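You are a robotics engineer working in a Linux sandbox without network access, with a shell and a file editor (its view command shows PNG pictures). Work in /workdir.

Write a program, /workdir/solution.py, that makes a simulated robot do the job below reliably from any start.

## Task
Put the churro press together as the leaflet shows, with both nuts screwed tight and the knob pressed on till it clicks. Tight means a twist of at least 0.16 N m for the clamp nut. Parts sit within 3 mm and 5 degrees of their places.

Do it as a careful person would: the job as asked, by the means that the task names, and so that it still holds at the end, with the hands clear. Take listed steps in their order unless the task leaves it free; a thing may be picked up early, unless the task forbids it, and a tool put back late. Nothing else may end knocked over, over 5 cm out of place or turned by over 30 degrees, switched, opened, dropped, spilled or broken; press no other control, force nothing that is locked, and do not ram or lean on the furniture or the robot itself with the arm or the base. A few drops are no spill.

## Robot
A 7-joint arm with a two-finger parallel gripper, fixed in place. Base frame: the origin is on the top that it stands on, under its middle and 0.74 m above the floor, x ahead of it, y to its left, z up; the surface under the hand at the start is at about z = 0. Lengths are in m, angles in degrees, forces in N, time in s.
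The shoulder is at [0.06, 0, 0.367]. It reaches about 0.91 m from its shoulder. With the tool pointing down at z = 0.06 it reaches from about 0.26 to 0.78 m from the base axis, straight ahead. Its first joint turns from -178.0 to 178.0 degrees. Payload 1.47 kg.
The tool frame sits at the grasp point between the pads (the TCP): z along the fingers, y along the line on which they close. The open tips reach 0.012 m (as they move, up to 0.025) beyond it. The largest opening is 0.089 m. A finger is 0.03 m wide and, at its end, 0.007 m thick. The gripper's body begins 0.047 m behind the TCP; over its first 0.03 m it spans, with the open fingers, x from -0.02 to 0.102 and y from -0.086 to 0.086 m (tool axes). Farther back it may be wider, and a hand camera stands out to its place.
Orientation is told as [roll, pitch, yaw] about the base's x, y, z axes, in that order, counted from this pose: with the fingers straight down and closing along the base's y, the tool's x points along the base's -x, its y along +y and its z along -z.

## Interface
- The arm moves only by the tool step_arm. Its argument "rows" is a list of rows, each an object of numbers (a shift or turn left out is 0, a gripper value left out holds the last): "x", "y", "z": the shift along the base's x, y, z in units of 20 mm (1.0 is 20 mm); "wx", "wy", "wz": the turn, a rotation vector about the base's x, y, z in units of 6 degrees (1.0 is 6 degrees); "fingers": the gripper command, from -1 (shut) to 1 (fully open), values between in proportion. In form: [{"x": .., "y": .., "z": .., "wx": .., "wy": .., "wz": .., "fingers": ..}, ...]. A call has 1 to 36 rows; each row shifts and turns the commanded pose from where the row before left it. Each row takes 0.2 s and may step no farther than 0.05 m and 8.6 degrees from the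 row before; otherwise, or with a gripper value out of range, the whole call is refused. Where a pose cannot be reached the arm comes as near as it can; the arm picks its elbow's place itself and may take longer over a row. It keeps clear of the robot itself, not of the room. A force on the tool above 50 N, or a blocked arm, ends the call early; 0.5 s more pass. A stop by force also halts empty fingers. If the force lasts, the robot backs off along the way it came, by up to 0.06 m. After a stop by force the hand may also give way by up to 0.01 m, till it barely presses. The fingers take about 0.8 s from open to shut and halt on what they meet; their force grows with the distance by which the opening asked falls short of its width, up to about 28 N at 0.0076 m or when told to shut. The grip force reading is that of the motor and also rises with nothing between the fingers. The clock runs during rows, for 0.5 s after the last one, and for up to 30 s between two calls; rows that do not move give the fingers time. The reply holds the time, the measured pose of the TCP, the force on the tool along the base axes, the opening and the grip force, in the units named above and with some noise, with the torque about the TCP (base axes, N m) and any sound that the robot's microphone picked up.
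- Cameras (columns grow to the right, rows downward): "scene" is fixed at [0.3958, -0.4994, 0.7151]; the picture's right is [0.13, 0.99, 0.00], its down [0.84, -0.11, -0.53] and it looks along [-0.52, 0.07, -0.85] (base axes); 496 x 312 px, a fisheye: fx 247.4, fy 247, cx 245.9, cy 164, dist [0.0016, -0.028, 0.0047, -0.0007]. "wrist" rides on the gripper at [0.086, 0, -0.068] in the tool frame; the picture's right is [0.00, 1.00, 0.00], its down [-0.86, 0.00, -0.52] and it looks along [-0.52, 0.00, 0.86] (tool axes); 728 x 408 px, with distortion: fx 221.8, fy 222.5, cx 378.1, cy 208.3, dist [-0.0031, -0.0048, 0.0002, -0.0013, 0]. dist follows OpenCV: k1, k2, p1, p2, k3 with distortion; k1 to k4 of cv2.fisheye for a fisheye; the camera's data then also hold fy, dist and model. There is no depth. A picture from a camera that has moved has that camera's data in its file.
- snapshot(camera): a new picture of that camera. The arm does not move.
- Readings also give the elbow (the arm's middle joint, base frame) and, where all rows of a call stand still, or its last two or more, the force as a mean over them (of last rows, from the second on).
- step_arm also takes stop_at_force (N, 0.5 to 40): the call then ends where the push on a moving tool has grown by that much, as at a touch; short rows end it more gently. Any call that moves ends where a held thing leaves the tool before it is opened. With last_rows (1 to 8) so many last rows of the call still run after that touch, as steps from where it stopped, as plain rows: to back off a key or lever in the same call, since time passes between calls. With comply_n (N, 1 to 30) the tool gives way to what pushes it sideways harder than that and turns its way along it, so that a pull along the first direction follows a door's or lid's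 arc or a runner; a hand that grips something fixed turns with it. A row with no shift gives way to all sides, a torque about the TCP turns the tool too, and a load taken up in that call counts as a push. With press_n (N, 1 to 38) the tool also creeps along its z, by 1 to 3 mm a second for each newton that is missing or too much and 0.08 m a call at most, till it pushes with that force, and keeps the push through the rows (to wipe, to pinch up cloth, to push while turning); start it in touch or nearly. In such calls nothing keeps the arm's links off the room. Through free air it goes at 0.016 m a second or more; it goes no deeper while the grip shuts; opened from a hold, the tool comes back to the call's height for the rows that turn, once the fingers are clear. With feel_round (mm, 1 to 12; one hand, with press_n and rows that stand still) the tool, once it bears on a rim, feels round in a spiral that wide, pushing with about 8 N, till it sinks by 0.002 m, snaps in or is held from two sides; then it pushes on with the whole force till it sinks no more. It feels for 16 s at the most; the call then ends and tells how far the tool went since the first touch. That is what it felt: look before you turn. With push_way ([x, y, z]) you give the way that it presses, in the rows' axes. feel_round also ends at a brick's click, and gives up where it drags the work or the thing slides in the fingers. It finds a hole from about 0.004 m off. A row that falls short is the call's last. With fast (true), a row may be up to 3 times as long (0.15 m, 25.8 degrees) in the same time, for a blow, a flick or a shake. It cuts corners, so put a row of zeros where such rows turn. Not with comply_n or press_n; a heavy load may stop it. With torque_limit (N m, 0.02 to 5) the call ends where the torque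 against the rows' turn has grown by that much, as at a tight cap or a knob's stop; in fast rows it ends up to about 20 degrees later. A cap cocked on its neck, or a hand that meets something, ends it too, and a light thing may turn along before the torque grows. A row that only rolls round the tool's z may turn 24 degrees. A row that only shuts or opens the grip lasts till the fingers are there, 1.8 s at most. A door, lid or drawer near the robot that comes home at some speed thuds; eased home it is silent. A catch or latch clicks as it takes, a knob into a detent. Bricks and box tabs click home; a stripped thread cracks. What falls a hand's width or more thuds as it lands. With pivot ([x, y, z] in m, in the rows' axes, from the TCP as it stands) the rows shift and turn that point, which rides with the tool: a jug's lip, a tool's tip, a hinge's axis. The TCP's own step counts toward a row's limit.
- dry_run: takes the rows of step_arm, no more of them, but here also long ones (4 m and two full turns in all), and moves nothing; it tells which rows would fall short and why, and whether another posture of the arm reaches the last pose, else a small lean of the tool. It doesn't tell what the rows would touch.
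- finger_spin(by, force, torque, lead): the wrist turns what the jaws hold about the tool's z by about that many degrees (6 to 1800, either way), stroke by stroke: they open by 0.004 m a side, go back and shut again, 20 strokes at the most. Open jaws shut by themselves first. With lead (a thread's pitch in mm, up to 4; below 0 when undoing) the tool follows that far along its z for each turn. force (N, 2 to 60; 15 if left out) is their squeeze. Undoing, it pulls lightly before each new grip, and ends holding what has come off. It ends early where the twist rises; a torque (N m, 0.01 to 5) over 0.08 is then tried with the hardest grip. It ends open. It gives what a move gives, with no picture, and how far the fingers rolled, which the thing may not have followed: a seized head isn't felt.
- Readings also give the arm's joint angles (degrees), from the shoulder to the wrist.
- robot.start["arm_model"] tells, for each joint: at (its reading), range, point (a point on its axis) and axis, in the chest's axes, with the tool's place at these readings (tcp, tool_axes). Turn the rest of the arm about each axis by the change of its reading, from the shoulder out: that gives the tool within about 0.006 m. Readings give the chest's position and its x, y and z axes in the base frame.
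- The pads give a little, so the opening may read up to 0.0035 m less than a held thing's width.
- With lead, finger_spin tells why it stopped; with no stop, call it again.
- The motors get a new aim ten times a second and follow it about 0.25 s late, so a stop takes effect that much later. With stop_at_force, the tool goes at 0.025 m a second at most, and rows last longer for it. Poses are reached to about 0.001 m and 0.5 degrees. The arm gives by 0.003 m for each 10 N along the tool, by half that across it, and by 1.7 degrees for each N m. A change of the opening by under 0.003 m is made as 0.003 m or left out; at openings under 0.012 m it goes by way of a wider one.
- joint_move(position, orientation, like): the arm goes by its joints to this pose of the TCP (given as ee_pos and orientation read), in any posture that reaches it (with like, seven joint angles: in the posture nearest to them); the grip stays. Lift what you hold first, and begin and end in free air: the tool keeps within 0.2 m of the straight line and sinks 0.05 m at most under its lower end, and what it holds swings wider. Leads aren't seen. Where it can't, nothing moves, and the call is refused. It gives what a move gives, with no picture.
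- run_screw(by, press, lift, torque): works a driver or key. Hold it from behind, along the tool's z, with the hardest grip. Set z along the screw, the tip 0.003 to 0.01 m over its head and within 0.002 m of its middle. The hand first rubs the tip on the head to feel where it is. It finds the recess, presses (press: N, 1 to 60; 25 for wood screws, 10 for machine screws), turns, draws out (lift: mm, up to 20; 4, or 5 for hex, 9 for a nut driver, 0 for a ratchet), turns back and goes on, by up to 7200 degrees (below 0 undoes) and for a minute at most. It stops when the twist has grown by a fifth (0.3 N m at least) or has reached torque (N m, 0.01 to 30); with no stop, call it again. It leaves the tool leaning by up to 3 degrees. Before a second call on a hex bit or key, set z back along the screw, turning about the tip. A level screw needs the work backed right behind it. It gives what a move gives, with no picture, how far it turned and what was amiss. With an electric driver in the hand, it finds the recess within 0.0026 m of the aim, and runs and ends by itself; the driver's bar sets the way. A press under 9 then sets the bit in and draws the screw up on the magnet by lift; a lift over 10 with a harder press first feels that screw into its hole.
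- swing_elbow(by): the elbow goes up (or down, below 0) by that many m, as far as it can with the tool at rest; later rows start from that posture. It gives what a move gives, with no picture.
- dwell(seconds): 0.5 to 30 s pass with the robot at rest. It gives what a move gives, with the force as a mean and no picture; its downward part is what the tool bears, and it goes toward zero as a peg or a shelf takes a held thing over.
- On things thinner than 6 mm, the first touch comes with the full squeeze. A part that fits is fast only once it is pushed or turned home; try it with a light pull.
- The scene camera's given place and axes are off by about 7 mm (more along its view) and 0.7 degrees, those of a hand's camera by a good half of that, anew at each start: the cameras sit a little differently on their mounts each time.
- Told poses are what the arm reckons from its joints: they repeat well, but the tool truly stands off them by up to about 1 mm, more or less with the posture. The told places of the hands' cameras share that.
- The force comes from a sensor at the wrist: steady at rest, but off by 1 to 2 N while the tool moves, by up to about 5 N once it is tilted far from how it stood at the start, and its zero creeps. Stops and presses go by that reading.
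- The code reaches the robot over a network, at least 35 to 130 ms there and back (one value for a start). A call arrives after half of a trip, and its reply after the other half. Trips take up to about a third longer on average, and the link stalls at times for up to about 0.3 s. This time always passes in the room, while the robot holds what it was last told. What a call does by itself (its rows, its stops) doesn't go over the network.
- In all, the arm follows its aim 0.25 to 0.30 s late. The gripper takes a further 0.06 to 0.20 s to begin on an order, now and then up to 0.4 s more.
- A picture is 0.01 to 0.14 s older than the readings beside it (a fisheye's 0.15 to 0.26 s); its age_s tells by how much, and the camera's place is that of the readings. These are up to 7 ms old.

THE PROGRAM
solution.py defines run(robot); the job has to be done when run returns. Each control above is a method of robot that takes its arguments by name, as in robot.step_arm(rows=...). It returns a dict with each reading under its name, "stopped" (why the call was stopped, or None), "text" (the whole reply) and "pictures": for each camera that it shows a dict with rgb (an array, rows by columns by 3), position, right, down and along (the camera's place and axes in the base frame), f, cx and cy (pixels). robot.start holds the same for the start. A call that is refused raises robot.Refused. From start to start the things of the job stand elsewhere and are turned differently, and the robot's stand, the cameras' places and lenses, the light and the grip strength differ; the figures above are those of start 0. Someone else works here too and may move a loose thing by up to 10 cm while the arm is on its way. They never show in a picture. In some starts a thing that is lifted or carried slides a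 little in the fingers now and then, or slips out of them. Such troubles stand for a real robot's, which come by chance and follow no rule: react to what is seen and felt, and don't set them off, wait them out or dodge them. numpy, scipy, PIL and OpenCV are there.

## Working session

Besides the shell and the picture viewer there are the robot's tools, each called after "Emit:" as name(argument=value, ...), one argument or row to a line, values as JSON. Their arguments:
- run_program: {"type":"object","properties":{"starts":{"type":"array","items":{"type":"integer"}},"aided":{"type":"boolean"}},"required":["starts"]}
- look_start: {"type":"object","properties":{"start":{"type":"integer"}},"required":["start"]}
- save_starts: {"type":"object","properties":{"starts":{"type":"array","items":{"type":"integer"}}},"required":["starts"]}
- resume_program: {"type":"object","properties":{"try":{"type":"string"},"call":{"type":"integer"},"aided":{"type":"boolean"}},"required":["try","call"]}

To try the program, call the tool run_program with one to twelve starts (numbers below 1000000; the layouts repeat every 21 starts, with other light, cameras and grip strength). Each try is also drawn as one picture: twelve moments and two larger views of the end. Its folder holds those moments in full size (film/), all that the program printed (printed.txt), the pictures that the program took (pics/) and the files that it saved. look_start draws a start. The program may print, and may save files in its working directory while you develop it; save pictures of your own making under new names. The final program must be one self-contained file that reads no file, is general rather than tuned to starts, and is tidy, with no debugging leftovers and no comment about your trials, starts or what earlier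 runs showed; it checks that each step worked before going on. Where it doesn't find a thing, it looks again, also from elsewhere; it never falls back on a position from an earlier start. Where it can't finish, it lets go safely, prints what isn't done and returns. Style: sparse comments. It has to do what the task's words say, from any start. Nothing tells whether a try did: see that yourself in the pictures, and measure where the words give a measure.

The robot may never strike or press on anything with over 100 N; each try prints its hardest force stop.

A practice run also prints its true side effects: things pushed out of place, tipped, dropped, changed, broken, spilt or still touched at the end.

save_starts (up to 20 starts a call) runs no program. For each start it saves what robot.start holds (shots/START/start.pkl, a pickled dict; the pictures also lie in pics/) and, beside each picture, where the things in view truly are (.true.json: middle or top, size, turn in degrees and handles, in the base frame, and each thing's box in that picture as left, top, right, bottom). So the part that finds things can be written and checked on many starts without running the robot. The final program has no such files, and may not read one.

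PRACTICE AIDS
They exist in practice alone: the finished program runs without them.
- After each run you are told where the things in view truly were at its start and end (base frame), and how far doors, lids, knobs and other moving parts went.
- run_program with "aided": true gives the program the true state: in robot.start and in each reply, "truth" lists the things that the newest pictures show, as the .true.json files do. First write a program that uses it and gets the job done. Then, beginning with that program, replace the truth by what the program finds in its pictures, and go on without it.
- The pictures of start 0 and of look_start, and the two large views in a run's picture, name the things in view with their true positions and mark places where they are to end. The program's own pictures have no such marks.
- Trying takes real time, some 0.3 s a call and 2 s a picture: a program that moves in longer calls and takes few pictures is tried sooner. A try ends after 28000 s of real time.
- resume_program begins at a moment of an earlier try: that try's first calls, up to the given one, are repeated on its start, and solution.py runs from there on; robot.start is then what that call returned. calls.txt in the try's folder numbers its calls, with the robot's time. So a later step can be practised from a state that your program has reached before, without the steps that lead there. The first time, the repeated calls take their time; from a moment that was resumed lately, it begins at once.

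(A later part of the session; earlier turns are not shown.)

```bash
cd /workdir && cat src/h_job.py
```

```text
# ---------------------------------------------------------------- putting the press together

Step = namedtuple('Step', 'name entry seat into')  # heights of the part's foot, and what it goes into or onto
STEPS = [Step('pan', 0.02, 0.0155, 'stand'), Step('plate', 0.245, 0.0755, 'stand'),
         Step('holder', 0.0875, 0.073, 'plate'), Step('nozzle', 0.089, 0.063, 'holder'),
         Step('ring', 0.117, 0.1, 'holder'), Step('barrel', 0.117, 0.108, 'holder'),
         Step('plunger', 0.218, 0.108, 'barrel'), Step('bar', 0.26, 0.218, 'plunger'),
         Step('first nut', 0.245, 0.232, 'stand'), Step('second nut', 0.245, 0.232, 'stand'),
         Step('collar', 0.26, 0.232, 'plunger'), Step('knob', 0.26, 0.248, 'plunger')]
NUT_POSTS = {'first nut': -POST, 'second nut': POST}
DROPPED_IN = ('nozzle', 'ring')  # the fingers have no room in the holder
HOLDER_RIM, THREAD_START, KNOB_CATCH = 0.117, 0.2405, 0.25
ON_PIN = {'first nut': THREAD_START, 'second nut': THREAD_START, 'knob': KNOB_CATCH}
LEAST_CONTRAST = {'plunger': 5.5, 'nut': 2.5}
NUT_TORQUE, THREAD_PITCH, THREAD_TURN, SPIN = 0.25, 1.5, 1950, 600
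TAPS = [np.zeros(2)] + [reach * np.array([np.cos(angle), np.sin(angle)]) for reach, angles in
                        ((0.0016, (0, 180, 60, 240, 120, 300)), (0.003, (0, 180, 45, 225, 135, 315, 90, 270)))
                        for angle in np.radians(angles)]


class Job(Fetcher):
    def place_of(self, step):
        """Where the part belongs, by the stand."""
        return self.stand @ frame([NUT_POSTS.get(step.name, 0), 0, step.seat])

    def aim_of(self, step):
        """Where the part has to enter: by what it goes into, a little towards its place."""
        place = self.place_of(step)
        if step.into != 'stand':
            into = self.table.fitted[step.into][:2, 3]
            place[:2, 3] = into + capped((place[:2, 3] - into) / 2, 0.0006)
        return place

    def turn_for(self, step):
        """How to turn the held part at its place so that the hand has the most room."""
        place, choices = self.place_of(step), []
        obstacles = self.table.wall + all_columns(self.table.things)
        for turn in np.radians(np.arange(0, 360, 180 if shape(step.name).long else 5)):
            hand = place @ flat(0, 0, turn) @ inverse(self.held)
            margin = min(room(raised(hand, up), self.grip.width + self.grip.spare, obstacles)
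                         for up in np.arange(0, 0.28 - step.seat, 0.02))
            if margin > -0.01:
                choices.append((discomfort(hand, margin, roll=-75 * (step.name in NUT_POSTS)), turn))
        if not choices:
            raise Failed(f'there is no room to put the {step.name} in')
        return min(choices)[1]

    def foot(self):
        return (self.arm.pose @ self.held)[2, 3]

    def hand_at(self, place, foot):
        return frame([*place[:2, 3], foot], place[:3, :3]) @ inverse(self.held)

    def lower(self, place, entry, goal):
        """Lowers the held part at the place, slowly at the entry and the goal, till it meets something."""
        heights = [self.foot()]
        while heights[-1] > goal - 0.003:
            ahead = min(h for h in heights[-1] - np.array([entry, goal]) if h > -0.004)
            heights.append(heights[-1] - np.clip(ahead - 0.002, 0.0008, 0.004))
        self.arm.follow([self.hand_at(place, z) for z in heights[1:]], stop_at_force=2.5)

    def has_slid(self):
        hidden = self.name == 'plunger' and self.foot() < 0.215
        return not hidden and self.check_held()

    def feel_round(self):
        self.arm.call('step_arm', rows=[{}] * 2, press_n=3, feel_round=3)
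        self.arm.aim = self.arm.pose

    def insert(self, place, entry, goal):
        """Brings the part down to the goal height; where it stands on a rim, tries round about."""
        deep_enough = goal + (0.02 if self.name == 'plunger' else min(0.0025, (entry - goal) / 2))
        aim, taps = place, iter(TAPS[1:])
        for attempt in range(len(TAPS) - 1):
            self.lower(aim, entry, goal)
            slid = self.has_slid()
            if self.foot() < deep_enough:
                return
            if not slid and (self.foot() < entry - 0.0025 or attempt % 6 == 4):
                self.feel_round()
                self.has_slid()
            if self.foot() < entry - 0.0025:
                aim = frame((self.arm.pose @ self.held)[:2, 3], place[:3, :3])
            elif not slid:
                aim = shifted(place, self.arm.aim[:3, :2] @ next(taps))
            self.arm.move(raised(self.arm.aim, 0.003), still=1)
            if self.name in NUT_POSTS and self.arm.reading['ft_force'][2] < -4:  # the thread holds it
                return
            self.arm.move(self.hand_at(aim, self.foot()))
        raise Failed(f'the {self.name} does not go in')

    def put_in(self, step):
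        arm, name, turn = self.arm, step.name, flat(0, 0, self.turn_for(step))
        place = self.aim_of(step) @ turn
        self.go(self.hand_at(place, step.entry + 0.025))
        self.check_held()
        arm.move(self.hand_at(place, step.entry + 0.012), 0.004)
        arm.aim = arm.pose
        if name in DROPPED_IN:
            self.lower(place, 1, HOLDER_RIM - apply(inverse(self.held), UP * tip_reach(arm.opening))[2])
        elif name == 'bar':
            self.insert(place, step.entry, POST_TOP + 0.008)
            self.insert(self.place_of(step) @ turn, POST_TOP, step.seat)
        else:
            self.insert(place, step.entry, ON_PIN.get(name, step.seat))
        self.finish(step)

    def finish(self, step):
        if step.name in NUT_POSTS:
            return self.screw_down(step)
        if step.name == 'knob':
            self.press_on()
        self.arm.lift(0.0005)
        if step.name != 'knob':
            off = (self.place_of(step) - self.arm.pose @ self.held)[:2, 3]
            self.ease(capped(off, 0.0005 if step.name in DROPPED_IN else 0.002))
        if step.name == 'barrel':
            self.centre_holder()
        self.let_go()

    def ease(self, shift):
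        return self.arm.move(shifted(self.arm.aim, shift), 0.0006, stop_at_force=2.5)

    def follow_holder(self, view):
        """Notes where the holder has been pushed, with what lies in it."""
        fitted = self.table.fitted
        pose, share = fit([view], HOLDER_LIP, fitted['holder'], [0.0015, 0.0015, 0, 0, 0, 0])
        push = (pose - fitted['holder'])[:2, 3] * (share > 0.3)
        for name in fitted.keys() & {'holder', *DROPPED_IN}:
            fitted[name] = shifted(fitted[name], push)

    def centre_holder(self):
        """Pushes the holder with the barrel towards the stand's middle, so that the plays of the parts do not add up."""
        for _ in range(4):
            self.follow_holder(self.look())
            offs = np.array([(self.stand - self.table.fitted[name])[:2, 3] for name in ('holder', *DROPPED_IN)])
            if np.linalg.norm(offs, axis=1).max() < 0.0017 or not self.ease(capped(offs.mean(axis=0), 0.0009)):
                break

    def is_down(self, step):
        """Whether the nut is seen nearer its seat than the start of the thread."""
        heights = [raised(self.aim_of(step), up) for up in np.arange(-0.002, 0.014, 0.0005)]
        return best_placed(self.look(), shape(step.name).edges, heights)[2, 3] < (step.seat + THREAD_START) / 2

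    def spin(self, by, **options):
        """Turns the nut by strokes; gives how far the fingers rolled."""
        self.arm.call('finger_spin', by=by, lead=THREAD_PITCH * np.sign(by), **options)
        self.arm.aim = self.arm.pose
        return abs(self.arm.reading['fingers rolled']) * np.sign(by)

    def screw_down(self, step):
        """Turns the nut till the twist has risen twice running, with the hand set straight in between."""
        arm, turned, stalls = self.arm, 0, 0
        arm.holding = False
        top, travel = arm.pose[:3, 3], max(self.foot() - step.seat, 0.0)
        for _ in range(12):
            rolled = self.spin(SPIN, force=15, torque=NUT_TORQUE)
            turned += rolled
            stalls = stalls + 1 if 'rose to the torque' in arm.reading['text'] else 0
            cramped = not stalls and rolled < 0.9 * SPIN
            if stalls == 2:
                if turned > THREAD_TURN or self.is_down(step):
                    return
                turned, stalls = max(turned + self.spin(-SPIN, force=25), 0), 0
            self.let_go()
            hand = frame(top - UP * min(turned / 360 * THREAD_PITCH / 1000, travel), about_z(heading(arm.aim)) @ DOWN)
            if cramped:
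                self.rise()
                hand = frame(hand[:3, 3], from_polar(*to_polar(hand)[:3])[:3, :3])
                self.go(raised(hand, 0.03))
                self.let_go()
            arm.move(hand, 0.004, stop_at_force=6)
        raise Failed(f'the {step.name} does not screw down')

    def press_on(self):
        touching = self.arm.pose
        for force in (16, 24, 34):
            self.arm.call('step_arm', rows=[{}] * 10, press_n=force)
            self.arm.aim = self.arm.pose
            if self.arm.clicked:
                return
        self.arm.move(touching, 0.002)
        raise Failed('the knob does not click')

    def verify(self, step, view):
        """Whether the part sits at its place; notes exactly where."""
        if step.into == 'holder':
            self.follow_holder(view)
        part, place, fitted = shape(step.name), self.aim_of(step), self.table.fitted
        edges = ROD_END if step.name == 'plunger' else part.edges
        pose, share = fit([view], edges, best_placed(view, edges, around(place, 0.003)),
                          [0.0015, 0.0015, 0.0005, 0, 0, 0.03 * part.long])
        off = min(gap(pose, place), gap(pose, self.place_of(step)))
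        if step.name in DROPPED_IN:  # their edges are hard to tell from the holder's
            there = colour_share(view, part.colour, apply(pose, circle(0.0215, part.height)[:, :3])) > 0.4
        else:
            there = contrast(view, edges, pose) > LEAST_CONTRAST.get(kind(step.name), 3.8)
        if share < 0.3 or off > 0.004 or not there:
            return False
        fitted[step.name] = pose
        if step.name in ('bar', 'collar'):
            guess = best_placed(view, ROD_END, around(frame([*pose[:2, 3], fitted['plunger'][2, 3]]), 0.0016))
            rod, share = fit([view], ROD_END, guess, [0.001, 0.001, 0, 0, 0, 0])
            fitted['plunger'][:2, 3] = (rod if share > 0.5 else pose)[:2, 3]
        return True

    def sits(self, step):
        """Draws back and looks whether the part sits at its place, if need be from a second side."""
        arm = self.arm
        arm.lift(0.02, 0.007)
        arm.grip(max(arm.opening, 0.06))
        rise = step.seat + 0.06 - self.foot()
        arm.move(raised(arm.aim, rise), 0.02, **({} if rise > 0 else {'stop_at_force': 3}))
        if self.verify(step, self.look()):
            return True
        arm.lift(max(0.0, 0.275 - arm.aim[2, 3]))
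        arm.move(arm.aim @ flat(0, 0, -np.sign(arm.reading['joint angles'][6]) * 0.8), still=1)
        return self.verify(step, self.look())

    def regrip(self, step):
        """Closes the fingers anew where a nut or the knob sits on its pin; True if it is there."""
        arm = self.arm
        place = flat(*self.aim_of(step)[:2, 3], heading(arm.aim), (ON_PIN[step.name] + step.seat) / 2)
        hand = place @ hand_for(self.grip._replace(facing=0))
        self.let_go()
        arm.move(raised(hand, max(arm.aim[2, 3] - hand[2, 3], 0.003)), 0.004)
        if arm.move(hand, 0.004, still=1, stop_at_force=4):
            arm.grip(self.grip.width - 0.012)
            if arm.grips(self.grip.width):
                self.held, arm.holding = inverse(hand) @ place, True
                return True
            self.let_go()
        return False

    def put_away(self):
        """Draws the held part up from the press and puts it on the table, or else leaves it where it sticks."""
        arm = self.arm
        arm.aim = arm.pose
        clear = raised(arm.aim, max(0.0, 0.272 - self.foot()))
        if gap(arm.aim, self.stand) > 0.1 or arm.move(clear, 0.005, stop_at_force=6):
            self.set_down(lowest=0.3)
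        else:
            self.let_go()

    def mend(self, step):
        """Gets over a slip or a setback; True if the part then sits at its place."""
        arm = self.arm
        arm.rest(1)
        if arm.holding:
            self.put_away()
        if step.name in self.table.things:
            self.follow_stand()
            return False
        if self.name != step.name or gap(arm.pose @ self.held, self.place_of(step)) > 0.01:
            return False
        if step.name in ON_PIN:
            if not self.regrip(step):
                return False
            self.finish(step)
        return self.sits(step)

    def fit_part(self, step):
        trouble = None
        for _ in range(7):
            try:
                if trouble and self.mend(step):
                    return
                self.take(step.name)
                self.put_in(step)
                if self.sits(step):
                    return
                if not self.search(step.name):
                    print(f'The {step.name} was felt to go in and lies nowhere else, but is not seen at its place.')
                    self.table.fitted[step.name] = self.aim_of(step)
                    return
                trouble = Failed(f'the {step.name} does not stay at its place')
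            except Lost:
                raise
            except Failed as failure:
                trouble = failure
        raise trouble

    def leave(self):
        """Ends with the hand empty and clear of the work."""
        with suppress(Exception):
            if self.arm.holding:
                self.put_away()
        with suppress(Exception):
            if self.arm.holding:
                self.arm.move(raised(self.arm.aim, -self.foot()), 0.004, stop_at_force=2.5)
                self.let_go()
        with suppress(Exception):
            self.rise()


def run(robot):
    job, steps = Job(robot), list(STEPS)
    try:
        job.get_bearings()
        while steps:
            job.fit_part(steps[0])
            del steps[0]
        print('The churro press is put together.')
    except Exception as failure:
        print(f'Stopped: {failure}. Not fitted: {", ".join(step.name for step in steps)}.')
    job.leave()
```

```bash
cd /workdir && cat L && ./L 042_start222 '> put_in knob' 60 220; echo ======; ./L 040_start208 '> put_in knob' 60 220
```

```text
#!/bin/bash
# L run 'from-pattern' lines width
sed -n "/$2/,\$p" /workdir/runs/$1/log.txt | grep -v ' dry every' | sed -E 's/ J \[[^]]*\]//; s/FORCE lies on the row.s line, as far along as the tool got/FORCE/; s/; the commanded pose is now the measured one//; s/ \(\([^)]*\) [^)]*\)//' | cut -c1-${4:-200} | head -${3:-40}
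> put_in knob
> turn_for knob
< turn_for 5.847
   #689 step_ 14 t 1447.5 [0.5057, 0.0096, 0.2922] [-0.3, 0.2, -178.3] F [-0.6, 0.7, -0.9] M [-0.09, -0.09, -0.01] op 0.0473 27.7 
   #690 step_ 6 t 1449.4 [0.4458, 0.0923, 0.3222] [-0.3, 0.2, -166.2] F [-0.2, 0.5, -1.0] M [-0.06, -0.04, 0.0] op 0.0473 27.4 
   #691 joint t 1450.4 [0.4463, 0.0919, 0.3221] [-0.3, -0.3, -166.3] F [-0.1, 0.3, -1.0] M [-0.04, -0.01, 0.0] op 0.0473 27.8 
   #692 step_ 2 t 1451.4 [0.4462, 0.092, 0.3221] [-0.3, -0.3, -166.2] F [-0.2, 0.3, -1.0] M [-0.04, -0.04, 0.0] op 0.0473 27.3 
   #693 step_ 2 6 t 1452.3 [0.4462, 0.092, 0.3221] [-0.3, -0.3, -166.2] F [-0.3, 0.7, -1.1] M [-0.09, -0.04, 0.0] op 0.0473 27.4 
> check_held
   #694 picture v134
  fit <553.9 -133.4 0.5 h-14.8 t0.1> inhand <-0.6 0.7 36.7 h-179.8 t179.9> 0.88
  fit <446.1 92.2 285.9 h13.7 t0.4> inhand <-0.6 0.8 36.2 h-179.8 t179.9> 0.45
  fit <441.6 91.4 283.0 h13.6 t5.8> inhand <-5.1 0.6 39.2 h-179.8 t174.5> 0.54
< check_held False <-0.7 0.7 36.9 h-179.8 t179.8>
   #695 step_ 4 t 1453.8 [0.4462, 0.0919, 0.309] [-0.3, -0.3, -166.2] F [-0.2, 0.4, -1.4] M [-0.05, -0.04, 0.0] op 0.0473 27.8 
> lower <445.1 91.4 248.0 h13.6 t0.0> 0.26 0.25
   #696 step_ 19 2.5 t 1457.5 [0.4455, 0.0924, 0.288] [0.2, 0.2, -166.2] F [-0.4, -0.1, 0.2] M [-0.06, -0.07, 0.0] op 0.0473 27.6 ["stop 16: FORCE"]
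< lower None <445.1 91.5 251.1 h13.6 t0.4>
> check_held
   #697 picture v135
  fit <553.9 -133.4 0.5 h-14.8 t0.1> inhand <-0.6 0.7 36.7 h-179.8 t179.9> 0.88
  fit <446.0 92.4 253.2 h13.7 t0.3> inhand <-0.6 0.8 35.1 h-179.8 t179.9> 0.45
  fit <438.0 90.5 247.3 h13.7 t11.8> inhand <-8.9 0.7 40.9 h-179.9 t168.0> 0.50
< check_held True <-0.8 0.8 35.3 h-179.8 t179.8>
   #698 step_ 2 t 1458.6 [0.4456, 0.0923, 0.2912] [0.2, 0.2, -166.2] F [-0.6, 0.3, -1.1] M [-0.05, -0.09, -0.01] op 0.0473 27.8 
   #699 step_ 1 t 1459.4 [0.4455, 0.0923, 0.2914] [-0.3, -0.4, -166.3] F [-0.8, 0.1, -1.3] M [-0.03, -0.11, -0.01] op 0.0473 27.6 
> lower <445.1 91.4 0.0 h13.6 t0.0> 0.26 0.25
   #700 step_ 9 2.5 t 1460.7 [0.4461, 0.0922, 0.2881] [-0.2, -0.3, -166.2] F [-0.4, -0.1, 0.5] M [-0.07, -0.06, 0.0] op 0.0473 27.6 ["stop 4: FORCE"]
< lower None <445.3 91.3 252.8 h13.6 t0.2>
> check_held
   #701 picture v136
< check_held False <-0.8 0.8 35.3 h-179.8 t179.8>
> feel_round
   #702 step_ 2 3 3 t 1472.3 [0.4441, 0.0861, 0.2878] [0.0, 0.3, -166.5] F [-0.1, 0.5, 0.4] M [-0.08, -0.08, -0.01] op 0.0473 27.1 ['the tool went since the first touch: [-0.002, -0.0061, -0.0004]', 'stop 2: it sank and 
< feel_round None
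> check_held
   #703 picture v137
< check_held False <-0.8 0.8 35.3 h-179.8 t179.8>
   #704 step_ 2 t 1473.3 [0.4441, 0.0862, 0.2906] [0.0, 0.3, -166.4] F [-0.4, 0.5, -1.4] M [-0.06, -0.06, -0.01] op 0.0473 27.2 
   #705 step_ 1 t 1474.1 [0.4443, 0.0863, 0.2906] [0.0, -0.2, -166.4] F [0.0, 0.3, -0.9] M [-0.01, -0.02, -0.01] op 0.0473 27.8 
> lower <443.7 85.2 0.0 h13.6 t0.0> 0.26 0.25
   #706 step_ 8 2.5 t 1475.4 [0.445, 0.0866, 0.2878] [0.0, -0.2, -166.4] F [-0.2, 0.6, -0.4] M [-0.08, -0.06, -0.01] op 0.0473 27.7 ["stop 4: FORCE"]
< lower None <444.3 85.6 252.5 h13.4 t0.1>
> check_held
   #707 picture v138
< check_held False <-0.8 0.8 35.3 h-179.8 t179.8>
> feel_round
   #708 step_ 2 3 3 t 1492.6 [0.4475, 0.0868, 0.2875] [0.0, 0.0, -165.5] F [-0.7, 0.3, 2.4] M [-0.09, -0.01, -0.02] op 0.0473 27.3 ['the tool went since the first touch: [0.0025, 0.0005, -0.0002]']
< feel_round None
> check_held
   #709 picture v139
< check_held False <-0.8 0.8 35.3 h-179.8 t179.8>
   #710 step_ 2 t 1493.7 [0.4476, 0.0871, 0.2893] [0.0, 0.0, -166.0] F [-0.4, 0.1, -1.0] M [0.02, -0.02, -0.01] op 0.0473 26.8 
   #711 step_ 1 t 1494.4 [0.4475, 0.0873, 0.288] [0.1, -0.5, -166.8] F [-0.6, 0.2, -1.1] M [0.02, -0.06, -0.01] op 0.0473 27.7 
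> lower <447.0 85.9 0.0 h13.6 t0.0> 0.26 0.25
   #712 step_ 8 2.5 t 1495.6 [0.448, 0.0874, 0.2876] [0.1, -0.5, -166.8] F [-0.8, 0.4, 0.0] M [-0.05, -0.09, -0.01] op 0.0473 27.7 ["stop 3: FORCE"]
< lower None <447.1 86.3 252.4 h13.0 t0.4>
> check_held
   #713 picture v140
< check_held False <-0.8 0.8 35.3 h-179.8 t179.8>
======
> put_in knob
> turn_for knob
< turn_for 6.196
   #607 step_ 14 t 1277.4 [0.2929, -0.4663, 0.262] [-0.2, -0.1, 117.7] F [-1.4, 0.8, 0.7] M [-0.15, -0.24, 0.01] op 0.0476 27.9 
   #608 step_ 12 t 1280.5 [0.3405, -0.3484, 0.3228] [-0.1, 0.2, 131.2] F [-1.5, 0.7, 0.9] M [-0.14, -0.26, 0.01] op 0.0468 26.7 
   #609 step_ 2 t 1281.5 [0.3405, -0.3488, 0.3227] [-0.1, 0.2, 131.2] F [-1.4, 0.6, 0.9] M [-0.13, -0.24, 0.01] op 0.0468 27.0 
   #610 step_ 2 6 t 1282.5 [0.3405, -0.3488, 0.3228] [-0.1, 0.2, 131.2] F [-1.4, 0.6, 0.9] M [-0.14, -0.23, 0.01] op 0.0468 26.5 
> check_held
   #611 picture v114
  fit <231.3 -550.3 0.8 h0.0 t0.1> inhand <0.5 0.2 37.0 h107.4 t179.7> 0.82
  fit <340.7 -349.3 284.7 h23.8 t0.1> inhand <0.6 0.1 37.9 h107.4 t179.7> 0.30
  fit <336.8 -345.1 280.9 h23.7 t7.7> inhand <-5.0 0.3 41.7 h107.5 t172.0> 0.46
< check_held True <-5.1 0.2 41.8 h107.5 t172.0>
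   #612 step_ 3 t 1283.8 [0.3406, -0.3489, 0.3147] [0.1, 8.2, 131.2] F [-1.4, 1.0, 0.9] M [-0.17, -0.21, 0.01] op 0.0468 27.0 
> lower <341.0 -349.6 248.0 h23.8 t0.0> 0.26 0.25
   #613 step_ 19 2.5 t 1286.5 [0.3409, -0.3491, 0.3001] [-0.4, 7.9, 131.1] F [-1.2, 1.1, 1.7] M [-0.16, -0.17, 0.01] op 0.0468 26.8 ["stop 11: FORCE"]
< lower None <341.4 -349.6 258.0 h23.8 t0.4>
> check_held
   #614 picture v115
< check_held False <-5.1 0.2 41.8 h107.5 t172.0>
   #615 step_ 2 t 1287.6 [0.3408, -0.3492, 0.303] [-0.4, 8.0, 131.1] F [-1.3, 1.0, 0.6] M [-0.18, -0.2, 0.01] op 0.0468 26.2 
   #616 step_ 1 t 1288.4 [0.3421, -0.3497, 0.3026] [0.3, 7.7, 131.2] F [-1.2, 0.9, 0.6] M [-0.17, -0.19, 0.01] op 0.0468 26.5 
> lower <342.1 -350.8 248.2 h23.8 t0.0> 0.26 0.25
   #617 step_ 14 2.5 t 1290.1 [0.3422, -0.3498, 0.3004] [0.3, 7.7, 131.2] F [-1.2, 1.1, 1.5] M [-0.16, -0.17, 0.02] op 0.0468 26.5 ["stop 6: FORCE"]
< lower None <342.2 -350.5 258.3 h23.8 t0.4>
> check_held
   #618 picture v116
< check_held False <-5.1 0.2 41.8 h107.5 t172.0>
   #619 step_ 2 t 1291.2 [0.3421, -0.3499, 0.3034] [0.3, 7.8, 131.2] F [-1.2, 1.0, 0.5] M [-0.18, -0.18, 0.01] op 0.0468 27.0 
   #620 step_ 1 t 1292.0 [0.3391, -0.3476, 0.3026] [0.1, 8.2, 131.1] F [-1.2, 0.7, 0.5] M [-0.14, -0.19, 0.02] op 0.0468 27.2 
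> lower <340.0 -348.5 247.8 h23.8 t0.0> 0.26 0.25
   #621 step_ 14 2.5 t 1293.9 [0.3397, -0.3482, 0.3001] [0.1, 8.2, 131.2] F [-1.3, 1.2, 1.4] M [-0.19, -0.19, 0.02] op 0.0468 26.6 ["stop 7: FORCE"]
< lower None <340.0 -349.1 258.0 h23.8 t0.2>
> check_held
   #622 picture v117
< check_held False <-5.1 0.2 41.8 h107.5 t172.0>
   #623 step_ 2 t 1294.9 [0.3395, -0.3481, 0.3027] [0.1, 8.2, 131.2] F [-1.3, 1.0, 0.4] M [-0.17, -0.2, 0.02] op 0.0468 26.5 
   #624 step_ 1 t 1295.7 [0.3397, -0.3504, 0.3028] [0.1, 8.2, 131.2] F [-1.2, 1.0, 0.6] M [-0.18, -0.19, 0.01] op 0.0468 26.5 
> lower <340.5 -351.2 248.1 h23.8 t0.0> 0.26 0.25
   #625 step_ 14 2.5 t 1297.6 [0.3399, -0.3504, 0.3007] [0.1, 8.2, 131.2] F [-1.3, 1.0, 1.6] M [-0.15, -0.18, 0.02] op 0.0468 27.0 ["stop 7: FORCE"]
< lower None <340.2 -351.3 258.6 h23.8 t0.2>
> check_held
   #626 picture v118
< check_held False <-5.1 0.2 41.8 h107.5 t172.0>
   #627 step_ 2 t 1298.6 [0.3397, -0.35, 0.3034] [0.1, 8.2, 131.2] F [-1.1, 1.0, 0.6] M [-0.18, -0.18, 0.01] op 0.0468 26.8 
   #628 step_ 1 t 1299.4 [0.3409, -0.3472, 0.3035] [-0.4, 8.0, 131.1] F [-1.1, 0.9, 0.5] M [-0.17, -0.18, 0.02] op 0.0468 26.6 
> lower <341.6 -348.1 247.9 h23.8 t0.0> 0.26 0.25
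   #629 step_ 15 2.5 t 1301.5 [0.3411, -0.3474, 0.2998] [-0.4, 7.9, 131.1] F [-1.3, 1.1, 1.5] M [-0.15, -0.18, 0.03] op 0.0468 26.6 ["stop 8: FORCE"]
< lower None <341.6 -347.9 257.7 h23.8 t0.4>
> check_held
   #630 picture v119
< check_held False <-5.1 0.2 41.8 h107.5 t172.0>
> feel_round
   #631 step_ 2 3 3 t 1307.6 [0.3395, -0.3468, 0.2905] [-0.6, 6.9, 130.9] F [-1.1, 1.3, 1.8] M [-0.15, -0.19, 0.01] op 0.0468 26.3 ['the tool went since the first touch: [-0.002, 0.0006, -0.0092]', 'stop 2: it sank and b
< feel_round None
> check_held
   #632 picture v120
< check_held False <-5.1 0.2 41.8 h107.5 t172.0>
   #633 step_ 2 t 1308.6 [0.3391, -0.3465, 0.2934] [-0.6, 6.9, 130.9] F [-1.1, 0.9, 0.4] M [-0.16, -0.18, 0.01] op 0.0468 27.4 
   #634 step_ 1 t 1309.4 [0.3391, -0.3461, 0.2935] [-0.2, 8.3, 130.9] F [-1.2, 1.2, 0.7] M [-0.15, -0.17, 0.02] op 0.0468 26.9 
```

```bash
cd /workdir && cat src/a_geom.py src/b_arm.py src/c_parts.py
```

```text
"""Puts the churro press together, guided by the wrist camera and the force sensor."""
from collections import namedtuple
from contextlib import suppress
from functools import cached_property, lru_cache
from itertools import islice, product

import cv2
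import numpy as np
from scipy.ndimage import gaussian_filter1d
from scipy.spatial.transform import Rotation

UP = np.array([0.0, 0.0, 1.0])
DOWN = np.diag([1.0, -1.0, -1.0])  # fingers down, camera towards +x
SHOULDER = np.array([0.06, 0.0, 0.367])
FULL_OPEN = 0.089


class Failed(Exception):
    """A step did not work."""


# ---------------------------------------------------------------- geometry

def rotation(vector):
    return cv2.Rodrigues(np.asarray(vector, float))[0]


def rotvec(matrix):
    return Rotation.from_matrix(matrix).as_rotvec()


def about_z(angle):
    return rotation(UP * angle)


def wrap(angle):
    return (angle + np.pi) % (2 * np.pi) - np.pi


def unit(vector):
    return vector / max(np.linalg.norm(vector), 1e-9)


def capped(vector, length):
    return unit(vector) * min(np.linalg.norm(vector), length)


def frame(position, axes=None):
    pose = np.eye(4)
    pose[:len(position), 3] = position
    if axes is not None:
        pose[:3, :3] = axes
    return pose


def flat(x, y, yaw=0.0, z=0.0):
    return frame([x, y, z], about_z(yaw))


def shifted(pose, by):
    return frame(by) @ pose


def raised(pose, by):
    return shifted(pose, UP * by)


def inverse(pose):
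    return np.linalg.inv(pose)


def apply(pose, points):
    return np.asarray(points) @ pose[:3, :3].T + pose[:3, 3]


def heading(pose):
    return np.arctan2(pose[1, 0], pose[0, 0])


def gap(a, b):
    return np.linalg.norm(a[:2, 3] - b[:2, 3])


def swing(start, end):
    """The shortest rotation vector from one direction to another."""
    axis = np.cross(start, end)
    return unit(axis) * np.arctan2(np.linalg.norm(axis), start @ end)


def to_polar(pose):
    """Azimuth, radius, height, radial and sideways lean, and wrist roll of a tool pose."""
    x, y = pose[:2, 3] - SHOULDER[:2]
    azimuth = np.arctan2(y, x)
    local = about_z(-azimuth) @ pose[:3, :3]
    lean = swing(-UP, local[:, 2])
    roll = heading(rotation(-lean) @ local)
    return np.array([azimuth, np.hypot(x, y), pose[2, 3], -lean[1], lean[0], roll])


def from_polar(azimuth, radius, height, outward=0.0, sideways=0.0, roll=0.0):
    turn = about_z(azimuth)
    axes = turn @ rotation([sideways, -outward, 0]) @ about_z(roll) @ DOWN
    return frame(turn @ [radius, 0, height] + [*SHOULDER[:2], 0], axes)


# ---------------------------------------------------------------- the robot's body

UPPER_ARM, FOREARM, FOREARM_BEND = 0.2977, 0.3512, np.radians(12.75)
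WRIST_BACK, WRIST_ASIDE, STRETCH = 0.2467, 0.076, 0.644
Posture = namedtuple('Posture', 'joints spheres')


def posture(pose):
    """Joint angles and link spheres for a tool pose with the elbow up; None out of reach."""
    along = pose[:3, 2]
    bend = pose[:3, 3] - WRIST_BACK * along
    outward = unit((bend - SHOULDER) * [1, 1, 0])
    aside = unit(outward - outward @ along * along)
    for _ in range(6):
        wrist = bend - WRIST_ASIDE * aside
        span = wrist - SHOULDER
        outward = unit(span * [1, 1, 0])
        length = np.clip(np.linalg.norm(span), 0.14, STRETCH)
        pitch = np.arctan2(span @ outward, span[2])
        upper = pitch - np.arccos((UPPER_ARM ** 2 + length ** 2 - FOREARM ** 2) / (2 * UPPER_ARM * length))
        lower = pitch + np.arccos((FOREARM ** 2 + length ** 2 - UPPER_ARM ** 2) / (2 * FOREARM * length))
        lower += FOREARM_BEND
        forearm = np.sin(lower) * outward + np.cos(lower) * UP
        aside = unit(0.1 * aside + np.sign(forearm @ aside) * (forearm - forearm @ along * along))
    hinge, level = np.cross(aside, along), np.cross(UP, outward)
    if not 0.09 < np.linalg.norm(span) < STRETCH or hinge @ level < 0.3:
        return None
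    joints = np.degrees([np.arctan2(outward[1], outward[0]), upper - 0.177, 0, lower - upper + 0.177,
                         np.arctan2(np.cross(level, hinge) @ forearm, level @ hinge),
                         np.arctan2(forearm @ aside, forearm @ along),
                         np.arctan2(-aside @ pose[:3, 1], aside @ pose[:3, 0])])
    elbow = SHOULDER + UPPER_ARM * (np.sin(upper) * outward + np.cos(upper) * UP)
    spheres = [[*elbow, 0.065], [*bend, 0.042], [*(bend + wrist) / 2, 0.042]]
    spheres += [[*wrist + hinge * side, 0.04] for side in (-0.04, 0.04)]
    spheres += [[*wrist - forearm * back, min(0.04 + back / 4, 0.052)] for back in np.arange(0, 0.33, 0.025)]
    return Posture(joints, np.array(spheres))


def tip_reach(opening):
    """How far the fingertips stand beyond the TCP."""
    return np.interp(opening, [0, 0.018, 0.036, 0.053, 0.071, 0.089],
                     [0.0246, 0.0251, 0.0245, 0.0225, 0.0183, 0.0123])


@lru_cache(maxsize=None)
def finger_spheres(opening):
    tip = tip_reach(opening)
    profile = [(0.0035, 0.0035, 0.0035), (0.0035, 0.01, 0.0035), (0.006, 0.018, 0.006), (0.007, 0.028, 0.007),
               (0.011, 0.042, 0.011), (0.02, 0.058, 0.013), (0.029, 0.075, 0.014)]
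    return np.array([[x * (0.016 - size), side * (opening / 2 + out), tip - back, size]
                     for out, back, size in profile for side in (-1, 1) for x in (-1, -0.33, 0.33, 1)])


HAND_SPHERES = np.array(
    [[0, y, -0.067, 0.021] for y in np.linspace(-0.04, 0.04, 5)]
    + [[0, y, z, 0.038] for y in (-0.018, 0, 0.018) for z in (-0.1, -0.125)]
    + [[0, 0, z, 0.05] for z in (-0.15, -0.175)] + [[0, 0, z, 0.042] for z in (-0.2, -0.225)]
    + [[x, 0, z, 0.008] for x in np.arange(0.03, 0.09, 0.01) for z in (-0.062, -0.085)]
    + [[0.1, 0, -0.066, 0.02], [0.1, 0, -0.082, 0.018], [-0.04, 0, -0.098, 0.021], [-0.04, 0, -0.112, 0.021]])


def placed(pose, spheres):
    return np.c_[apply(pose, spheres[:, :3]), spheres[:, 3]]


def column(pose, half, top, corner=0.0, at=(0, 0), bottom=-1.0):
    """An obstacle: an upright box with rounded corners."""
    x, y, _ = apply(pose, [*at, 0])
    return [x, y, heading(pose), half[0] - corner, half[1] - corner, corner, top, bottom]


def pillar(pose, radius, top, at=(0, 0)):
    return column(pose, (radius, radius), top, radius, at)


def clearance(spheres, columns):
    if not len(columns):
        return 1.0
    x, y, yaw, half_x, half_y, corner, top, bottom = np.array(columns).T
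    dx, dy = spheres[:, :1] - x, spheres[:, 1:2] - y
    u = abs(dx * np.cos(yaw) + dy * np.sin(yaw)) - half_x
    v = abs(dy * np.cos(yaw) - dx * np.sin(yaw)) - half_y
    side = np.hypot(u.clip(0), v.clip(0)) + np.maximum(u, v).clip(None, 0) - corner
    over = np.maximum(spheres[:, 2:3] - top, bottom - spheres[:, 2:3])
    distance = np.hypot(side.clip(0), over.clip(0)) + np.maximum(side, over).clip(None, 0)
    return (distance - spheres[:, 3:]).min()


MOUNT = [column(flat(0, 0.04), (0.138, 0.17), 0.1, bottom=0.055), pillar(flat(0, 0), 0.125, 0.1),
         pillar(flat(*SHOULDER[:2]), 0.066, 0.42), pillar(flat(-0.1, 0.19), 0.05, 1.0)]


# ---------------------------------------------------------------- moving

class Refusal(Failed):
    """The robot did not take a call."""


def rows_along(start, poses):
    rows = []
    for pose in poses:
        shift = (pose[:3, 3] - start[:3, 3]) / 0.02
        turn = np.degrees(rotvec(pose[:3, :3] @ start[:3, :3].T)) / 6
        rows.append(dict(zip(('x', 'y', 'z', 'wx', 'wy', 'wz'), map(float, [*shift, *turn]))))
        start = pose
    return rows


def between(start, end, step):
    shift, turn = end[:3, 3] - start[:3, 3], rotvec(end[:3, :3] @ start[:3, :3].T)
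    count = int(max(np.linalg.norm(shift) / step, np.linalg.norm(turn) / 0.145) + 0.999) or 1
    return [frame(start[:3, 3] + shift * s, rotation(turn * s) @ start[:3, :3])
            for s in np.arange(1, count + 1) / count]


def within_reach(polar):
    """The pose, drawn in or pushed out as far as the arm needs it."""
    polar = np.array(polar)
    polar[1] = max(polar[1], np.interp(polar[2], [0.08, 0.28], [0.0, 0.22]))
    pose = from_polar(*polar)
    while posture(pose) is None and np.linalg.norm(apply(pose, -WRIST_BACK * UP) - SHOULDER) > 0.6 and polar[1] > 0.4:
        polar[1] -= 0.004
        pose = from_polar(*polar)
    return pose


def leg(start, end):
    """Poses round the base from one polar pose to another, with the wrist inside its range."""
    change = end - start
    shift = np.linalg.norm(change[:3] * [max(start[1], end[1]), 1, 1])
    turn = abs(change[0] + change[5]) + np.hypot(*change[3:5])
    count = int(max(shift / 0.042, turn / 0.135, abs(change[5]) / 0.2) + 0.99)
    return [within_reach(start + change * step / count) for step in range(1, count + 1)]


def route(start, end, height, inside=1.0, erect=False):
    """The poses up to a height, across and down. It turns no farther out than inside, if erect with no lean."""
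    a, b = to_polar(start), to_polar(end)
    turning = (0.32 if abs(a[0] - b[0]) > 0.3 else 0, inside)  # the elbow strays in tight turns
    corners = [np.r_[p[0], np.clip(p[1], *radii), max(p[2], height), p[3:5] * lean, p[5]] for p, radii, lean
               in ((a, (0, 1), 1), (a, turning, not erect), (b, turning, not erect), (b, (0, 1), 1))]
    across = [pose for p, q in zip(corners, corners[1:]) for pose in leg(p, q)]
    return leg(a, corners[0]), across, leg(corners[-1], b)[:-1] + [end]


def stages(poses):
    """Cuts a route wherever it has turned so far round the base that the elbow may have strayed."""
    azimuths, first = [to_polar(pose)[0] for pose in poses], 0
    for last, azimuth in enumerate(azimuths):
        limit = 0.12 if abs(azimuths[-1] - azimuth) < 0.002 else 0.4
        if abs(azimuth - azimuths[first]) > limit or last in (first + 13, len(poses) - 1):
            yield poses[first:last + 1]
            first = last + 1


def euler(pose):
    return Rotation.from_matrix(pose[:3, :3] @ np.diag([-1, 1, -1])).as_euler('xyz', degrees=True).tolist()


class Arm:
    def __init__(self, robot):
        self.robot = robot
        self.reading = robot.start
        self.aim = self.pose
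        self.holding = self.clicked = self.brushed = False

    @property
    def pose(self):
        axes = Rotation.from_euler('xyz', self.reading['orientation'], degrees=True).as_matrix()
        return frame(self.reading['ee_pos'], axes @ np.diag([-1, 1, -1]))

    @property
    def opening(self):
        return self.reading['opening']

    @property
    def bumped(self):
        return any(word in (self.reading['stopped'] or '') for word in ('force', 'blocked'))

    def call(self, control, **arguments):
        try:
            self.reading = getattr(self.robot, control)(**arguments)
        except self.robot.Refused as refusal:
            raise Refusal(f'the robot refused a move ({refusal})')
        self.clicked |= any(f'heard: {sound}' in self.reading['text'] for sound in ('snap', 'click'))
        self.brushed |= 'leant on' in self.reading['text']
        if self.holding and 'left the tool' in self.reading['text']:
            self.aim, self.holding = self.pose, False
            raise Failed('the part slipped out of the fingers')

    def follow(self, poses, still=0, **options):
        """Runs through the poses; False if the arm was stopped or fell short."""
        poses = [step for a, b in zip([self.aim] + poses, poses) for step in between(a, b, 0.049)]
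        poses += poses[-1:] * still
        for first in range(0, len(poses), 36):
            batch = poses[first:first + 36]
            self.call('step_arm', rows=rows_along(self.aim, batch), **options)
            self.aim = batch[-1]
            if self.reading['stopped'] or np.linalg.norm(self.pose[:3, 3] - self.aim[:3, 3]) > 0.004:
                self.aim = self.pose
                return False
        return True

    def move(self, pose, step=0.04, **options):
        return self.follow(between(self.aim, pose, step), **options)

    def lift(self, by, step=0.02):
        return self.move(raised(self.aim, by), step)

    def can_follow(self, poses, opening):
        rows = rows_along(self.aim, poses[::-int(len(poses) / 30 + 1)][::-1])
        rows[0]['fingers'] = 2 * opening / FULL_OPEN - 1
        try:
            return 'fall short' not in self.robot.dry_run(rows=rows)['text']
        except self.robot.Refused:
            return False

    def repose(self, pose):
        """Goes by the joints to the pose, with the elbow up."""
        with suppress(Refusal):
            self.call('joint_move', position=pose[:3, 3].tolist(), orientation=euler(pose),
                      like=posture(pose).joints.tolist())
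            self.aim = pose

    @property
    def drift(self):
        """How many degrees the joints are off the planned posture."""
        plan = posture(self.aim)
        return abs(plan.joints - self.reading['joint angles']).max() if plan else 0.0

    def straighten(self):
        """Brings the elbow back up; a large change of posture has to wait till the hand is empty and high."""
        if 12 < self.drift < (35 if self.holding else 60 if self.aim[2, 3] < 0.4 else 360):
            self.repose(self.aim)

    def grip(self, opening):
        self.call('step_arm', rows=[{'fingers': float(np.clip(2 * opening / FULL_OPEN - 1, -1, 1))}])

    def grips(self, width):
        return abs(self.opening - width) < min(0.004, width / 2) and self.reading['finger_force'] > 5

    def rest(self, seconds=0.5):
        self.call('dwell', seconds=seconds)


# ---------------------------------------------------------------- the parts
# Each has its origin under its middle and x along its length.

ALL, NEAR, FAR = 0, 1, -1


def edge(half, corner, z, side=ALL, at=0.0):
    """Points, outward normals and visible side of a level outline."""
    rows = []
    inner = np.array(half) - corner
    for quarter, sign in enumerate(([1, 1], [-1, 1], [-1, -1], [1, -1])):
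        start = quarter * np.pi / 2
        count = int(np.clip(corner / 0.0018, 4, 14))
        for angle in start + (np.arange(count) + 0.5) / count * np.pi / 2:
            normal = np.array([np.cos(angle), np.sin(angle)])
            rows.append([*inner * sign + corner * normal, z, *normal, 0, side])
        normal, length = np.array([np.cos(start), np.sin(start)]), inner[1 - quarter % 2]
        for s in np.linspace(-length, length, int(length / 0.0016)):
            rows.append([*normal * half + s * normal[::-1], z, *normal, 0, side])
    return np.array(rows) + [at, 0, 0, 0, 0, 0, 0]


def circle(radius, z, side=ALL, at=0.0):
    return edge((radius, radius), radius, z, side, at)


Solid = namedtuple('Solid', 'half corner bottom top at', defaults=[0.0])


def drum(radius, bottom, top, at=0.0):
    return Solid((radius, radius), radius, bottom, top, at)


class Part:
    """A part's shape and looks; tilts are those in degrees at which it can come to rest."""

    def __init__(self, colour, level, solids, edges, hole=0.0, tilts=(0,)):
        self.colour, self.level, self.solids, self.hole, self.tilts = colour, level, solids, hole, np.radians(tilts)
        self.flank = 'grey' if colour in ('bright line', 'pale') else colour
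        self.edges = np.vstack(edges)
        self.half, self.corner = max(solids)[:2]
        self.height = max(solid.top for solid in solids)
        self.long = self.half[0] > self.half[1]
        self.hulls = [np.vstack([edge(solid.half, solid.corner, z, at=solid.at)[::2, :3] for z in solid[2:4]])
                      for solid in solids]
        self.points = np.vstack(self.hulls)
        self.spheres = np.unique([[x, 0, z, half[1]] for half, _, bottom, top, _ in solids
                                  for x in np.linspace(-1, 1, 7) * (half[0] - half[1])
                                  for z in np.arange(bottom + 0.6 * half[1], max(top, bottom + half[1]), 0.015)], axis=0)

    def middle(self, pose):
        return apply(pose, [0, 0, self.height / 2])

    def resting(self, middle, yaw=0.0, tilt=0.0):
        """Its pose on the table, with its top tilted towards the yaw; of two like ends the far one is the top."""
        if len(self.solids) == 1 and 0 < tilt < 3 and about_z(yaw)[:2, 0] @ (middle[:2] - SHOULDER[:2]) < 0:
            yaw += np.pi
        pose = frame(middle[:2], about_z(yaw) @ rotation([0, tilt, 0])) @ frame([0, 0, -self.height / 2])
        return raised(pose, -apply(pose, self.points)[:, 2].min())


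def slab(colour, half, corner, height, holes, hole=0.0):
    outline = [edge(half, corner, height), edge(half, corner, 0, NEAR)]
    return Part(colour, height / 2, [Solid(half, corner, 0, height)],
                outline + [circle(radius, height, ALL, x) for x, radius in holes], hole)


POST, POST_TOP, POST_SHOULDER, BASE_TOP, ROD_RADIUS = 0.078, 0.245, 0.076, 0.016, 0.0045
POSTS = (-POST, POST)
ROD_END, PAN_MOUTH, HOLDER_LIP = circle(0.0036, 0.152), edge((0.0422, 0.0252), 0.0052, 0.017), circle(0.0297, 0.044)
PARTS = {
    'stand': Part('teal', 0.01, [Solid((0.11, 0.065), 0.0127, 0, BASE_TOP)]
                  + [drum(radius, 0, top, x) for x in POSTS for radius, top in ((0.01, POST_SHOULDER), (0.004, POST_TOP))],
                  [edge((0.11, 0.065), 0.0127, BASE_TOP, FAR)] + [circle(0.009, POST_SHOULDER, ALL, x) for x in POSTS]
                  + [circle(0.0031, POST_TOP, FAR, x) for x in POSTS]),
    'pan': Part('yellow', 0.009, [Solid((0.045, 0.028), 0.008, 0, 0.018)],
                [edge((0.045, 0.028), 0.008, 0.0173, FAR), edge((0.0422, 0.0252), 0.0052, 0.017, NEAR),
                 edge((0.045, 0.028), 0.008, 0.0022, NEAR)]),
    'plate': slab('grey', (0.094, 0.027), 0.009, 0.012, [(0, 0.0187), (-POST, 0.0049), (POST, 0.0049)], 0.0187),
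    'bar': slab('dark', (0.094, 0.018), 0.008, 0.014, [(0, 0.0058), (-POST, 0.005), (POST, 0.005)]),
    'holder': Part('blue', 0.03, [drum(0.0175, 0, 0.014), drum(0.0295, 0.014, 0.044)],
                   [HOLDER_LIP, circle(0.0297, 0.0138, NEAR)], tilts=(0, 90, 180)),
    'nozzle': Part('yellow', 0.035, [drum(0.011, 0, 0.029), drum(0.025, 0.029, 0.037)],
                   [circle(0.025, 0.037), circle(0.0246, 0.0284, NEAR), circle(0.0107, 0.037)], tilts=(0, 64, 90, 180)),
    'knob': Part('red', 0.025, [drum(0.011, 0, 0.016), drum(0.024, 0.016, 0.028), drum(0.016, 0.028, 0.034)],
                 [circle(0.0235, 0.0283, FAR), circle(0.0236, 0.0162, NEAR)], tilts=(0, 58, 100, 180)),
    'ring': Part('red', 0.004, [drum(0.025, 0, 0.008)],
                 [circle(0.0248, 0.0076, FAR), circle(0.0246, 0.0004, NEAR), circle(0.0179, 0.0073, NEAR),
                  circle(0.0182, 0.0009, FAR)], 0.017),
    'collar': Part('green', 0.006, [drum(0.014, 0, 0.012)],
                   [circle(0.0139, 0.012), circle(0.0135, 0.0012, NEAR), circle(0.0054, 0.012)], tilts=(0, 90)),
    'barrel': Part('bright line', 0.11, [drum(0.0255, 0, 0.11)],
                   [circle(0.0255, 0.11), circle(0.0224, 0.11)], 0.0215, (0, 90)),
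    'plunger': Part('pale', 0.01, [drum(0.0215, 0, 0.016), drum(ROD_RADIUS, 0.016, 0.152)],
                    [circle(0.0213, 0.016), circle(0.0213, 0.0004, NEAR)], tilts=(0, 97)),
    'nut': Part('dark', 0.008, [drum(0.0155, 0, 0.015)],
                [circle(0.0152, 0.015), circle(0.015, 0, NEAR)] + 3 * [circle(0.0042, 0.015)], tilts=(0, 90)),
    'rest': Part('bright line', 0.032, [drum(0.019, 0, 0.032)], [circle(0.019, 0.032), circle(0.012, 0.032)], 0.012),
}


def kind(name):
    return name.split()[-1]


def shape(name):
    return PARTS[kind(name)]


def tilt_of(pose):
    return np.arccos(np.clip(pose[2, 2], -1, 1))


def yaw_of(pose):
    """Like heading, but also for a part that is tilted about its y."""
    return np.arctan2(-pose[0, 1], pose[1, 1])


def upright(pose):
    return tilt_of(pose) < 0.15
```

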